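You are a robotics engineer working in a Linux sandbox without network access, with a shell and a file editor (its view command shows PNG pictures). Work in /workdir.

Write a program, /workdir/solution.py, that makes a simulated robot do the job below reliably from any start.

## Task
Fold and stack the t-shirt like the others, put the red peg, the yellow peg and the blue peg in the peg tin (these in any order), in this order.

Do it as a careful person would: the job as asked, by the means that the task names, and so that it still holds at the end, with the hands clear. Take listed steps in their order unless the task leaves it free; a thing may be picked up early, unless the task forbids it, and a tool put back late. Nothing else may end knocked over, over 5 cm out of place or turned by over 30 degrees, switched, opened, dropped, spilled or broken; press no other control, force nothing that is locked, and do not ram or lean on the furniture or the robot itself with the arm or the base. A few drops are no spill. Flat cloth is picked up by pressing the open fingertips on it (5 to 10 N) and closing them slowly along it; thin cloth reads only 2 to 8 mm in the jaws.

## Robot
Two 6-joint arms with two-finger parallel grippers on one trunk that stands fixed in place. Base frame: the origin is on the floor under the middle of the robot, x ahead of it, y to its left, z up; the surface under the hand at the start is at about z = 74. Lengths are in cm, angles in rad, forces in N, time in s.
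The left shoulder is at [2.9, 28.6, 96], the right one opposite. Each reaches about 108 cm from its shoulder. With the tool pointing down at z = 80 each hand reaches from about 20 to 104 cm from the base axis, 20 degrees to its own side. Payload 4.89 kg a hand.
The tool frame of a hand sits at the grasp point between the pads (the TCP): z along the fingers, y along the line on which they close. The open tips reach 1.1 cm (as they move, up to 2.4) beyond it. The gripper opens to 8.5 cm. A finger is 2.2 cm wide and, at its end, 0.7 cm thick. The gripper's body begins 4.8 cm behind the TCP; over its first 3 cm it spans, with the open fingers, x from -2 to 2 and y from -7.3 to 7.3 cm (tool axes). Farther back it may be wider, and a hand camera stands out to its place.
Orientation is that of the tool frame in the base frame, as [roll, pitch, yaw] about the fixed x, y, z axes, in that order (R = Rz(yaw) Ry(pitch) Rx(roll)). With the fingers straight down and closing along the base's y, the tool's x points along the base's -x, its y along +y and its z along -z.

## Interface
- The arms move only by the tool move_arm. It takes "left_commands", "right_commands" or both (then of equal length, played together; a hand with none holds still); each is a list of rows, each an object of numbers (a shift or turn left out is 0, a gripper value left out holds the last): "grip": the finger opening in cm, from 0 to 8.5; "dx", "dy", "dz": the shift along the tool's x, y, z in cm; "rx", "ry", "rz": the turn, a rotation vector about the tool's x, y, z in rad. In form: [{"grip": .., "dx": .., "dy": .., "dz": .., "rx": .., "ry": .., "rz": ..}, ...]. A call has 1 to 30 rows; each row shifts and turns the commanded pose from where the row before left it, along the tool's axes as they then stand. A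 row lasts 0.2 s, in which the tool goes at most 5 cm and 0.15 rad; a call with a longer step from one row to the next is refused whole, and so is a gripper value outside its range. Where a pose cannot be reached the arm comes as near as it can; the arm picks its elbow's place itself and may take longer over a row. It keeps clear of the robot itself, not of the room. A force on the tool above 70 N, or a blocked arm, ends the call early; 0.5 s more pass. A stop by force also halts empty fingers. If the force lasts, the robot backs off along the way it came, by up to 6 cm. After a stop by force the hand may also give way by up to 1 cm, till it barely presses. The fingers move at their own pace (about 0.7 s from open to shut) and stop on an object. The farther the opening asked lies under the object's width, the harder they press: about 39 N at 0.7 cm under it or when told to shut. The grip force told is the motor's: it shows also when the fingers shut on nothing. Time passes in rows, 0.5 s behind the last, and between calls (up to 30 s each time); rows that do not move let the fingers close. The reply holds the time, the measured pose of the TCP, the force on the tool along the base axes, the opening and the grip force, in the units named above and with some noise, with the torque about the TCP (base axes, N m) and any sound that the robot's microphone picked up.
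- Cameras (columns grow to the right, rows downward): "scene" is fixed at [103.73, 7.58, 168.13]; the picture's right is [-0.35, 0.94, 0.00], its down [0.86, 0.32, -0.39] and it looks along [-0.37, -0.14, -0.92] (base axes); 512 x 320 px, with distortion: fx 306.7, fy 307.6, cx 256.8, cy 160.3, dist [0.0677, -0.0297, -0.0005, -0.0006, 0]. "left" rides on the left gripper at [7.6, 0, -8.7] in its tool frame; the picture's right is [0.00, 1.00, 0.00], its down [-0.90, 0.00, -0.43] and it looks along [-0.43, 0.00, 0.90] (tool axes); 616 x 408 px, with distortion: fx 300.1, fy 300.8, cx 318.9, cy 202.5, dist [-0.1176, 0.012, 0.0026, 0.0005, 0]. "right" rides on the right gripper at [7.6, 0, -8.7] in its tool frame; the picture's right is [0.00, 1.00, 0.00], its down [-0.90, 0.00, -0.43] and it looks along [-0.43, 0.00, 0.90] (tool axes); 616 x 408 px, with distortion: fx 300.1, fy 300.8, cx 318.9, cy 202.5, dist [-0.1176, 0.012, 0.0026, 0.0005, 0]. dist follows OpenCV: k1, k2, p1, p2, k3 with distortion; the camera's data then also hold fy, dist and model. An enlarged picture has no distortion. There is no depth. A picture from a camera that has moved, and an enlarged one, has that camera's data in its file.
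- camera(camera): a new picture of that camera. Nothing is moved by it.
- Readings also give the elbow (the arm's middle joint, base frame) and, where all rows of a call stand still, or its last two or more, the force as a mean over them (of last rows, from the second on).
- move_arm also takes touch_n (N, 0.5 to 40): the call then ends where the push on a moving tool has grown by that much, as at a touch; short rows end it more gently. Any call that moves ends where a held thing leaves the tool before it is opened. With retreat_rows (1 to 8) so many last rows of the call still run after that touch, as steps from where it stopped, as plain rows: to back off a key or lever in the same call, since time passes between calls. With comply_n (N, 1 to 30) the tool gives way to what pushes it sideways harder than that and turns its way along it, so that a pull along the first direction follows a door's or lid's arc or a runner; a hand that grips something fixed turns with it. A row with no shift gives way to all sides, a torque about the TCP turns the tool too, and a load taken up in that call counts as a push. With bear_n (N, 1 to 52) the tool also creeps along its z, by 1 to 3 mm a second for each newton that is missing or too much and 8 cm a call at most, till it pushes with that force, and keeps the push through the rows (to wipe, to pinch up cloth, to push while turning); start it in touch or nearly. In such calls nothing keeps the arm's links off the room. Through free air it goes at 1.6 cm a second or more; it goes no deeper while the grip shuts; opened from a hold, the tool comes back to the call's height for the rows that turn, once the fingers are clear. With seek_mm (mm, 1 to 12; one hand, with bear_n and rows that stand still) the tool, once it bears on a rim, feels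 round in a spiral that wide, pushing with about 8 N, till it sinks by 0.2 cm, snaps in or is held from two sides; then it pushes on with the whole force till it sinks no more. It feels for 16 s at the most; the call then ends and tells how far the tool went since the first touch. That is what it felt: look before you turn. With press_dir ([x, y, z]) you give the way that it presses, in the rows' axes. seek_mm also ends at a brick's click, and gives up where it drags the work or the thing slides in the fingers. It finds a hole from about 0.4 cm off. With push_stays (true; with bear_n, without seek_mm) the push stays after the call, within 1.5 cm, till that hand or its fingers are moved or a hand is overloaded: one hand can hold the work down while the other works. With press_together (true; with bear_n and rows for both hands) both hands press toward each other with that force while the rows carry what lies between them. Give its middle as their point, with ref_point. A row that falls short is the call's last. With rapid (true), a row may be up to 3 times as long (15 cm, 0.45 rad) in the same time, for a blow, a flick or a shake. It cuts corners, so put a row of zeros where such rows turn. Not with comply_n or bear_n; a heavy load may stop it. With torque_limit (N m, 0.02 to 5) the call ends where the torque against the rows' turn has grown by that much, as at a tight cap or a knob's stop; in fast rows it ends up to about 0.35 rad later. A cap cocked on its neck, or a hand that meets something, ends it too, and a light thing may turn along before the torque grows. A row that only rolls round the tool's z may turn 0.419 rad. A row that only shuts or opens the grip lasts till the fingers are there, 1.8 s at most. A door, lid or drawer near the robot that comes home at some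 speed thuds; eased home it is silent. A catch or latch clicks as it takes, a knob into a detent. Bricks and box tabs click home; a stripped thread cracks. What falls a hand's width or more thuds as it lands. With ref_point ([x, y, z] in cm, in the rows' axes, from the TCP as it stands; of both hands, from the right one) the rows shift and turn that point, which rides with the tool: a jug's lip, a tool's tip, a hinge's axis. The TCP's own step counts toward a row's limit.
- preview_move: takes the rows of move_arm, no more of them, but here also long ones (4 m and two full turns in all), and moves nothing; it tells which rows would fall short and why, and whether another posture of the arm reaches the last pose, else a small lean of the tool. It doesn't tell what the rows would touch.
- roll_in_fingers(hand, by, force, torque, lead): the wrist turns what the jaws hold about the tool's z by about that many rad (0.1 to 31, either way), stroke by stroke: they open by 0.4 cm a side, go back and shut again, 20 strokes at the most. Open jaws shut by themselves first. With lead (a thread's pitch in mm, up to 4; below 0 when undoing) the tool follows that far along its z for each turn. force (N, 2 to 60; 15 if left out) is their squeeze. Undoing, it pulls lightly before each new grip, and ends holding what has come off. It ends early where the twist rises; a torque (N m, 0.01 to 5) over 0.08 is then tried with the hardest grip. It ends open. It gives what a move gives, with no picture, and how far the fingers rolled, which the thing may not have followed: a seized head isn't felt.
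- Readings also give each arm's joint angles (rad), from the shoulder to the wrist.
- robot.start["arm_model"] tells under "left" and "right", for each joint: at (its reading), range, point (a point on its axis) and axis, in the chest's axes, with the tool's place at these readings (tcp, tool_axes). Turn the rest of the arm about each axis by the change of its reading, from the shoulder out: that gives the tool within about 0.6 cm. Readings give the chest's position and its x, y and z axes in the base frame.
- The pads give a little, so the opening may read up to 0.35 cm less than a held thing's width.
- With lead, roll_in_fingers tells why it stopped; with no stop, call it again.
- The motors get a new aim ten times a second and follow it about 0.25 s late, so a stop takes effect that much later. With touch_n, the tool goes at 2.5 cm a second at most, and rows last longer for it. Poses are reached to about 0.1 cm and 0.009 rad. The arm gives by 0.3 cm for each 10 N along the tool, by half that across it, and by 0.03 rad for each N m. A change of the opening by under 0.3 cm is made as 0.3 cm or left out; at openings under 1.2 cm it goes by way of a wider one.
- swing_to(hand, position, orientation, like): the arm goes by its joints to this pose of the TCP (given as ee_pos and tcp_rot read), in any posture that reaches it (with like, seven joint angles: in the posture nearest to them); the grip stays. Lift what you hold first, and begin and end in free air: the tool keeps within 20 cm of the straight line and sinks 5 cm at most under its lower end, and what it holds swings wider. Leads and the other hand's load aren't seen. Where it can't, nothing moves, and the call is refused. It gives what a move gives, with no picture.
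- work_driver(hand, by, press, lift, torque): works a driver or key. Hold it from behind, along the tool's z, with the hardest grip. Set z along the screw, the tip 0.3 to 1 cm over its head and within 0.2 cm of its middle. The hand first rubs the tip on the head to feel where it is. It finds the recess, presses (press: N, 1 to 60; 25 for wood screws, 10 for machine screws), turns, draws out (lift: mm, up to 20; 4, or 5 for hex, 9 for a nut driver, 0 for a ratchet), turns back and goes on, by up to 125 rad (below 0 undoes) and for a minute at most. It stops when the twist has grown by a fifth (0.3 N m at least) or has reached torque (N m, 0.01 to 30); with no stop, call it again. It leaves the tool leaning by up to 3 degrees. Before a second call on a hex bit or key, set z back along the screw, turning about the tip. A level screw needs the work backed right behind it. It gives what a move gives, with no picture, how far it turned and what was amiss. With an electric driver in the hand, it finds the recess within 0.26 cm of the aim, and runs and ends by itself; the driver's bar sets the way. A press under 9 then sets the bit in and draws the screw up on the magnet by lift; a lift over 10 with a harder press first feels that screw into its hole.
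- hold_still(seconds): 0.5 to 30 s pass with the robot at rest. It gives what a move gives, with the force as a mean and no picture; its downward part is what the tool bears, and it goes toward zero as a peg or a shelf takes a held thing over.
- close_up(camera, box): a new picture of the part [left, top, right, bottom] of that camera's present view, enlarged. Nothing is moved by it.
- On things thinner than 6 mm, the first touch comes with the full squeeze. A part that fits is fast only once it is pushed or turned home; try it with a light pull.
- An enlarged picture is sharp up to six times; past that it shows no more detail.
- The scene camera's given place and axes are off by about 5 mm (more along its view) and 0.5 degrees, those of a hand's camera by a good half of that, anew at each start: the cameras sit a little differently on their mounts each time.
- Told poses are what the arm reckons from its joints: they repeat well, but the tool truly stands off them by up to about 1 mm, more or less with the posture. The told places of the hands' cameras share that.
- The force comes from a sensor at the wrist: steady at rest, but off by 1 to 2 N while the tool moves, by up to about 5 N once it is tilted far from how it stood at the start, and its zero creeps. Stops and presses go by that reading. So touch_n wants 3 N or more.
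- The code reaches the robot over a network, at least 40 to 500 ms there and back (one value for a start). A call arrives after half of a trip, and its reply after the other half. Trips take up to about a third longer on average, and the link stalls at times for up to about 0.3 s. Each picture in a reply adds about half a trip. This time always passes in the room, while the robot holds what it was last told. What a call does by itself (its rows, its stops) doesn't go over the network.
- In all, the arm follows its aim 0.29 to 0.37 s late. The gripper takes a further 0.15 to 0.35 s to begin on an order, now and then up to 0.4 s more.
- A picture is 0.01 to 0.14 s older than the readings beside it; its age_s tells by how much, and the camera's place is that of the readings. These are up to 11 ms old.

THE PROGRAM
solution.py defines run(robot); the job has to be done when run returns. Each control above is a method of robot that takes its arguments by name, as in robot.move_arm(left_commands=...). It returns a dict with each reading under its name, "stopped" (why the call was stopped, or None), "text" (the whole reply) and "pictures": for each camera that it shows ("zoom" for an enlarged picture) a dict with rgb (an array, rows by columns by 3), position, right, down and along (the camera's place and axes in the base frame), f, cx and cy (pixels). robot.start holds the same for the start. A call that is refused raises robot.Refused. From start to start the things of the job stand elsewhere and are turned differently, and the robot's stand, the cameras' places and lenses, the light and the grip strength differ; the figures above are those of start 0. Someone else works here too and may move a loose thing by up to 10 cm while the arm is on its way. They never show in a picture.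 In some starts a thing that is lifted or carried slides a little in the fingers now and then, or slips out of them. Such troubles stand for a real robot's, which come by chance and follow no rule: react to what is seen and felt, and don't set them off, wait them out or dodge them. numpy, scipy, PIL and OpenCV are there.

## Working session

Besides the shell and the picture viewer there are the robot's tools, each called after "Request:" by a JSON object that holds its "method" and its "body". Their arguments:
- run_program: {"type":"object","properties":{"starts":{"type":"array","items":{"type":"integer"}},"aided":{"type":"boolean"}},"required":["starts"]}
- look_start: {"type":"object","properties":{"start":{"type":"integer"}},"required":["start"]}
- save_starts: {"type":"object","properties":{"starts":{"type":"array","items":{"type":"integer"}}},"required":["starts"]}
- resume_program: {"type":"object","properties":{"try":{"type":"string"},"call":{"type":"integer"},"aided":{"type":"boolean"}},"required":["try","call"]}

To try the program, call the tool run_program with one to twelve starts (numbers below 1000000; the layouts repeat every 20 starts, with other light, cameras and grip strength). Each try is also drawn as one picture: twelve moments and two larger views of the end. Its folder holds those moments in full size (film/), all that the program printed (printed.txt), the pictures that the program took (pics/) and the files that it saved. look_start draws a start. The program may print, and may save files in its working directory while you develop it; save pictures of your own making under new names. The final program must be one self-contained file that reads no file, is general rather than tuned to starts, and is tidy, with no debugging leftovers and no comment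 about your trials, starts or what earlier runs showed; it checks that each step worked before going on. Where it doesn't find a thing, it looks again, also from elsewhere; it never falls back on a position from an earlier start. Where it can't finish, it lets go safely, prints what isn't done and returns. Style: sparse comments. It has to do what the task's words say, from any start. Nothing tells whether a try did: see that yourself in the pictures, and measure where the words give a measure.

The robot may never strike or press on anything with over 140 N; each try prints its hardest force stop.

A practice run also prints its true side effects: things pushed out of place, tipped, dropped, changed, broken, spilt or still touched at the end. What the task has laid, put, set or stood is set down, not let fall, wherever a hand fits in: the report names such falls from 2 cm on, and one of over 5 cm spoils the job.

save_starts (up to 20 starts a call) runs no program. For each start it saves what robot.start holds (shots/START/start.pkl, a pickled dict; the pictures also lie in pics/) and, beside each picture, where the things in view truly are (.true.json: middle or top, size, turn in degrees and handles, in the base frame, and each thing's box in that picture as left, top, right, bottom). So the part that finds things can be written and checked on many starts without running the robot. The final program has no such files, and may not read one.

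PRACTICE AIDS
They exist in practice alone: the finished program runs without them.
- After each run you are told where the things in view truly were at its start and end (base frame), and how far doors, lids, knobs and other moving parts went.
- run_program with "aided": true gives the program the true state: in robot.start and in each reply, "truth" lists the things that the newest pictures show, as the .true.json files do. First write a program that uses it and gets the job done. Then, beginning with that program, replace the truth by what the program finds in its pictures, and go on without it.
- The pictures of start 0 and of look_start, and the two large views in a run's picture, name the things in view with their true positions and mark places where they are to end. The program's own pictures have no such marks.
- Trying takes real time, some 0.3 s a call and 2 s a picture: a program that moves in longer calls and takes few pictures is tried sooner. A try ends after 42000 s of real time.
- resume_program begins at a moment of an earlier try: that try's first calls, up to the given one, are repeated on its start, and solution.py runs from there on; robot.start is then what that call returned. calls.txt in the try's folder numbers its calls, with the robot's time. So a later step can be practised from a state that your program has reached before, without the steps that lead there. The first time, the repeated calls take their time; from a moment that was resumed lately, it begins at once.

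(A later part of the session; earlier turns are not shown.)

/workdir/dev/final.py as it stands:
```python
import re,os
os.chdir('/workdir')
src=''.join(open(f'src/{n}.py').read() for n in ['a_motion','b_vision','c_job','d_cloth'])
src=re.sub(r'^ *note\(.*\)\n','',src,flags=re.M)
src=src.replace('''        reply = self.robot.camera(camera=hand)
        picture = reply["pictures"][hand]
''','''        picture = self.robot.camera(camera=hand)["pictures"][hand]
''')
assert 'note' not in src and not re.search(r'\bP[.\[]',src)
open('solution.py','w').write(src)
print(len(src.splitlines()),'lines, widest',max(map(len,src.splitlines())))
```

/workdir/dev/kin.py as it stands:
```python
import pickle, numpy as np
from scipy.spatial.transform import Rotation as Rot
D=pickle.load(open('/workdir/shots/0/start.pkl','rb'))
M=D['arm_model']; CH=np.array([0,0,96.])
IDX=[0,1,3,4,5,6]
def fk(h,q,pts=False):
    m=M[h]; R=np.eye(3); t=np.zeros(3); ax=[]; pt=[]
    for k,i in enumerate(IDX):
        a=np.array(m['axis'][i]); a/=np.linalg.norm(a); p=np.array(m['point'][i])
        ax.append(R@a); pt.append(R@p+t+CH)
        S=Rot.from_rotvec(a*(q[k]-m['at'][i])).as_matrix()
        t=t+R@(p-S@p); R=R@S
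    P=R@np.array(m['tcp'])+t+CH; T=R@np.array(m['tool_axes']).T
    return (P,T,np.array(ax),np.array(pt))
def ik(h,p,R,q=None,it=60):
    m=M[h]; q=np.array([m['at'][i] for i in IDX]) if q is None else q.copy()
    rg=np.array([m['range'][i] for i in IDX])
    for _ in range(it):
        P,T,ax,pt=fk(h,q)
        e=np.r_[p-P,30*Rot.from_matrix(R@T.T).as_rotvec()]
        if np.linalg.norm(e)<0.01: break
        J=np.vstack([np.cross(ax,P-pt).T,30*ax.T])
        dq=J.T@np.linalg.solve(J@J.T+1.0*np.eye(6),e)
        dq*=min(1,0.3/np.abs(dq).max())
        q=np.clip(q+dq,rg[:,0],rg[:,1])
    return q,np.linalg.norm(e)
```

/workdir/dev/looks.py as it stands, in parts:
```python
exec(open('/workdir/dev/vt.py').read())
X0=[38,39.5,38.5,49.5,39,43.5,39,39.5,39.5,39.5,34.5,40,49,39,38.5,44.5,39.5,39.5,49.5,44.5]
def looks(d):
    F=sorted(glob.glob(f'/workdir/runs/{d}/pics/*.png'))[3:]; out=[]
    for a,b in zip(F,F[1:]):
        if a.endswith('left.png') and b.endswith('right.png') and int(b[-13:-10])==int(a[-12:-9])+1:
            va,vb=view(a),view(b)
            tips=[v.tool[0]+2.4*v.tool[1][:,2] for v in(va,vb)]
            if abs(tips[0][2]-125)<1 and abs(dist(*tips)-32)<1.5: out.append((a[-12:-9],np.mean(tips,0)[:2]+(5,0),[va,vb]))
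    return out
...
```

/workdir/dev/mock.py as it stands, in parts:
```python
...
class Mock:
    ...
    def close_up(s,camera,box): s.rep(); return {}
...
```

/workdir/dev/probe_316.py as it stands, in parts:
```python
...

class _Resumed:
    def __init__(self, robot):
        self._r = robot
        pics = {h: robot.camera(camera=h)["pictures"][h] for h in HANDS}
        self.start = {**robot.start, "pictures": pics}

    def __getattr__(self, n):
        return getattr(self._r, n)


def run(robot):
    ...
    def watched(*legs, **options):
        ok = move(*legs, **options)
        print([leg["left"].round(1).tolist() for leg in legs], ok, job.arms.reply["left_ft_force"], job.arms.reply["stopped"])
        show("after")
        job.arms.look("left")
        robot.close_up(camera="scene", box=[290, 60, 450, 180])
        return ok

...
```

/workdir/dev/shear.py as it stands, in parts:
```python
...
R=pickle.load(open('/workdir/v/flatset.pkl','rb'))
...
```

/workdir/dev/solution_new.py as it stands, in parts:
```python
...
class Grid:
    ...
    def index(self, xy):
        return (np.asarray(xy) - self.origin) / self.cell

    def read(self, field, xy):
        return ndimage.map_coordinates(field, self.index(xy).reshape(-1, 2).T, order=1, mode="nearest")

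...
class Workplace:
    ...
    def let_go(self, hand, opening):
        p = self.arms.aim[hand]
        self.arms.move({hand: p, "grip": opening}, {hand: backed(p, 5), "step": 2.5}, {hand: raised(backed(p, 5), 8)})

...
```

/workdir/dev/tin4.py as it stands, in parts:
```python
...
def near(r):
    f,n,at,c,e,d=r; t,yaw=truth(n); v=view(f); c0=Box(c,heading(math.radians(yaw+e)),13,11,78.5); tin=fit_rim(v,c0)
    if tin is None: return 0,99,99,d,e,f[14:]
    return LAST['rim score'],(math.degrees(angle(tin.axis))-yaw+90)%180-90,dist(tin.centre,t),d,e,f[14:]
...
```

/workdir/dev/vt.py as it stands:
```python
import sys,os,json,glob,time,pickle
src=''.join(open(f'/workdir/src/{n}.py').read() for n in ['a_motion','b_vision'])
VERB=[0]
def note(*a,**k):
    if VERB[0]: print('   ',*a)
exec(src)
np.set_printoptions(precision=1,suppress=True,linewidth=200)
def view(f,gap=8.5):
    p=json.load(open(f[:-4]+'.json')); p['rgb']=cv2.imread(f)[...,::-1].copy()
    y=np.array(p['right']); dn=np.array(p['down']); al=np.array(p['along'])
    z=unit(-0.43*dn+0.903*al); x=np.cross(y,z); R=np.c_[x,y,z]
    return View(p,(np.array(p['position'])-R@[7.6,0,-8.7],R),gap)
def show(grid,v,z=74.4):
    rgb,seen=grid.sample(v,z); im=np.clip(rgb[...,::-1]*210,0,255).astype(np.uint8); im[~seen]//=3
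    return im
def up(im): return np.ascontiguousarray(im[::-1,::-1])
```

View /workdir/runs/020_start308/film.png

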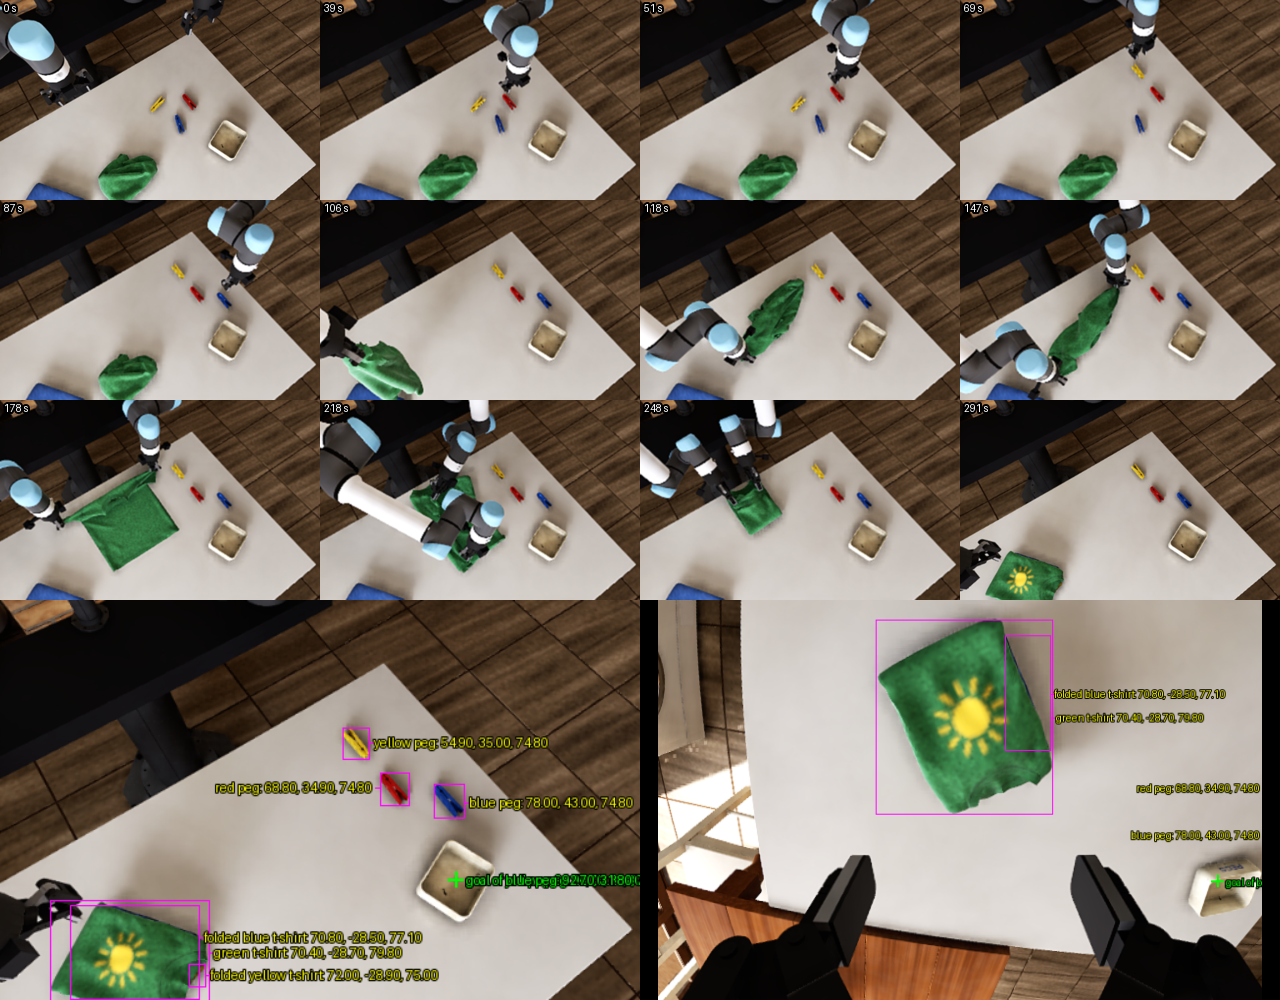

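```bash
cd /workdir; cp solution.py dev/solution_new.py; timeout 520 python3 dev/mock.py 8 16 3 2>&1 | tail -20; python3 - <<'E'
a=open('/workdir/dev/probe_316.py').read()
tail=a[a.index('class _Resumed'):].replace('        robot.close_up(camera="scene", box=[290, 60, 450, 180])\n','')
tail+='    job.let_go("left", 2.8)\n'
open('/workdir/solution.py','w').write(open('/workdir/dev/solution_new.py').read()+'\n\n'+tail)
E
```

```text
missed left [47.90461153 44.84401402]
missed right [ 75.98089886 -39.41971163]
call 126 stage 10 arms 12 apart
call 127 stage 11 arms 12 apart
start 8 t 300 cloth 151 stage 11 pile [ 0.02216523 -0.02863142]
missed left [47.96452185 45.13457068]
missed right [ 72.05407198 -30.08408547]
start 16 t 302 cloth 151 stage 11 pile [-0.0138346   0.15352174]
missed left [48.01182621 45.15670594]
missed right [ 91.25074001 -50.24817941]
call 154 stage 10 right err 0.0 dq 0.25 [ 55.48657178 -36.43938542  82.38421731] [-0.38  0.56  2.59  3.85  1.14 -2.04]
call 254 stage 10 right err 0.0 dq 0.25 [ 55.39910219 -36.37915166  82.38421731] [-0.38  0.56  2.6   3.85  1.14 -2.03]
start 3 t 588 cloth 256 stage 11 pile [-0.12075046 -0.00118055]
```

Request:
{"method": "resume_program", "body": {"try": "018_start316", "call": 207, "aided": true}}

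```text
start 316: the program ran to its end; ended at 404 s after 15 calls; force stops 0; side effects: none; picture: runs/021_start316/film.png
truly, at the start (base frame, cm): green t-shirt middle [72.0, -5.2, 77.0], its own corners (two of the hem, then the upper outer ends) [[69.3, -2.7, 74.1], [72.5, 2.2, 74.2], [69.3, -0.4, 76.3], [75.1, -6.6, 74.1]], the middle of its top edge [77.7, -0.8, 74.3], 21% lying open; red peg middle [61.1, 9.3, 74.8], turned 86.0 degrees; tin top [77.2, 42.6, 74.4], turned 50.0 degrees; yellow peg middle [85.6, 18.8, 74.8], turned 148.0 degrees; blue peg middle [53.4, 11.6, 74.8], turned 146.0 degrees; peg tin middle [77.2, 42.6, 76.2], turned 50.0 degrees; folded blue t-shirt middle [73.9, -29.8, 77.1], turned -86.0 degrees; folded yellow t-shirt middle [75.2, -30.3, 75.0], turned -89.0 degrees
truly, at the end (base frame, cm): green t-shirt middle [72.4, -29.2, 79.7], its own corners (two of the hem, then the upper outer ends) [[79.5, -27.8, 78.9], [78.3, -32.5, 79.5], [79.4, -31.7, 79.2], [78.8, -23.5, 79.5]], the middle of its top edge [83.8, -28.3, 79.0], 27% lying open; red peg middle [75.0, 39.0, 75.2], turned 140.0 degrees; tin top [77.0, 41.9, 74.4], turned 50.0 degrees; yellow peg middle [78.9, 43.9, 75.2], turned 140.0 degrees; blue peg middle [49.8, -25.1, 74.8], turned -179.0 degrees; peg tin middle [77.0, 41.9, 76.2], turned 50.0 degrees
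resumed [('red peg', [74.8, 39.1, 75.2], 140.0), ('yellow peg', [92.4, 30.6, 74.8], 180.0), ('blue peg', [49.8, -25.1, 74.8], -179.0), ('peg tin', [76.8, 42.0, 76.2], 50.0)]
grasp [92.08 30.63 74.34 -0.    0.   -0.  ] 2.0
end [78.49 44.07 74.7  -0.7   0.   -0.  ]
[[92.1, 30.6, 77.7, -0.0, 0.0, -0.0], [88.7, 34.0, 81.4, -0.2, 0.0, -0.0], [85.3, 37.4, 81.4, -0.4, 0.0, -0.0], [81.9, 40.7, 81.4, -0.5, 0.0, -0.0], [78.5, 44.1, 81.4, -0.7, 0.0, -0.0]] True [1.3, 0.3, -0.5] None
after [('red peg', [74.8, 39.1, 75.2], 140.0), ('yellow peg', [78.6, 43.9, 80.6], 140.0), ('blue peg', [49.8, -25.1, 74.8], -179.0), ('peg tin', [76.8, 42.0, 76.2], 50.0)]
[[78.5, 44.1, 79.9, -0.7, 0.0, -0.0]] True [0.7, 0.6, 0.2] None
after [('red peg', [74.8, 39.1, 75.2], 140.0), ('yellow peg', [78.7, 44.1, 79.0], 140.0), ('blue peg', [49.8, -25.1, 74.8], -179.0), ('peg tin', [76.8, 42.0, 76.2], 50.0)]
[[78.5, 44.1, 74.7, -0.7, 0.0, -0.0]] False [0.6, -0.1, -0.4] stopped in row 11 (left hand): the force on the tool changed by as much as was asked; the commanded pose now lies on the row's line, as far along as the tool got
after [('red peg', [75.0, 39.0, 75.2], 140.0), ('yellow peg', [78.9, 44.0, 75.5], 140.0), ('blue peg', [49.8, -25.1, 74.8], -179.0), ('peg tin', [77.0, 41.9, 76.2], 50.0)]
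down True
[[78.5, 44.2, 75.8, -0.7, 0.0, -0.0], [78.5, 44.2, 80.8, -0.7, 0.0, -0.0], [78.5, 44.2, 88.8, -0.7, 0.0, -0.0]] True [0.3, -0.4, -0.8] None
after [('red peg', [75.0, 39.0, 75.2], 140.0), ('yellow peg', [78.9, 43.9, 75.2], 140.0), ('blue peg', [49.8, -25.1, 74.8], -179.0), ('peg tin', [77.0, 41.9, 76.2], 50.0)]
```

```bash
cd /workdir; cp dev/solution_new.py solution.py; ls runs | tail -2
```

```text
020_start308
021_start316
```

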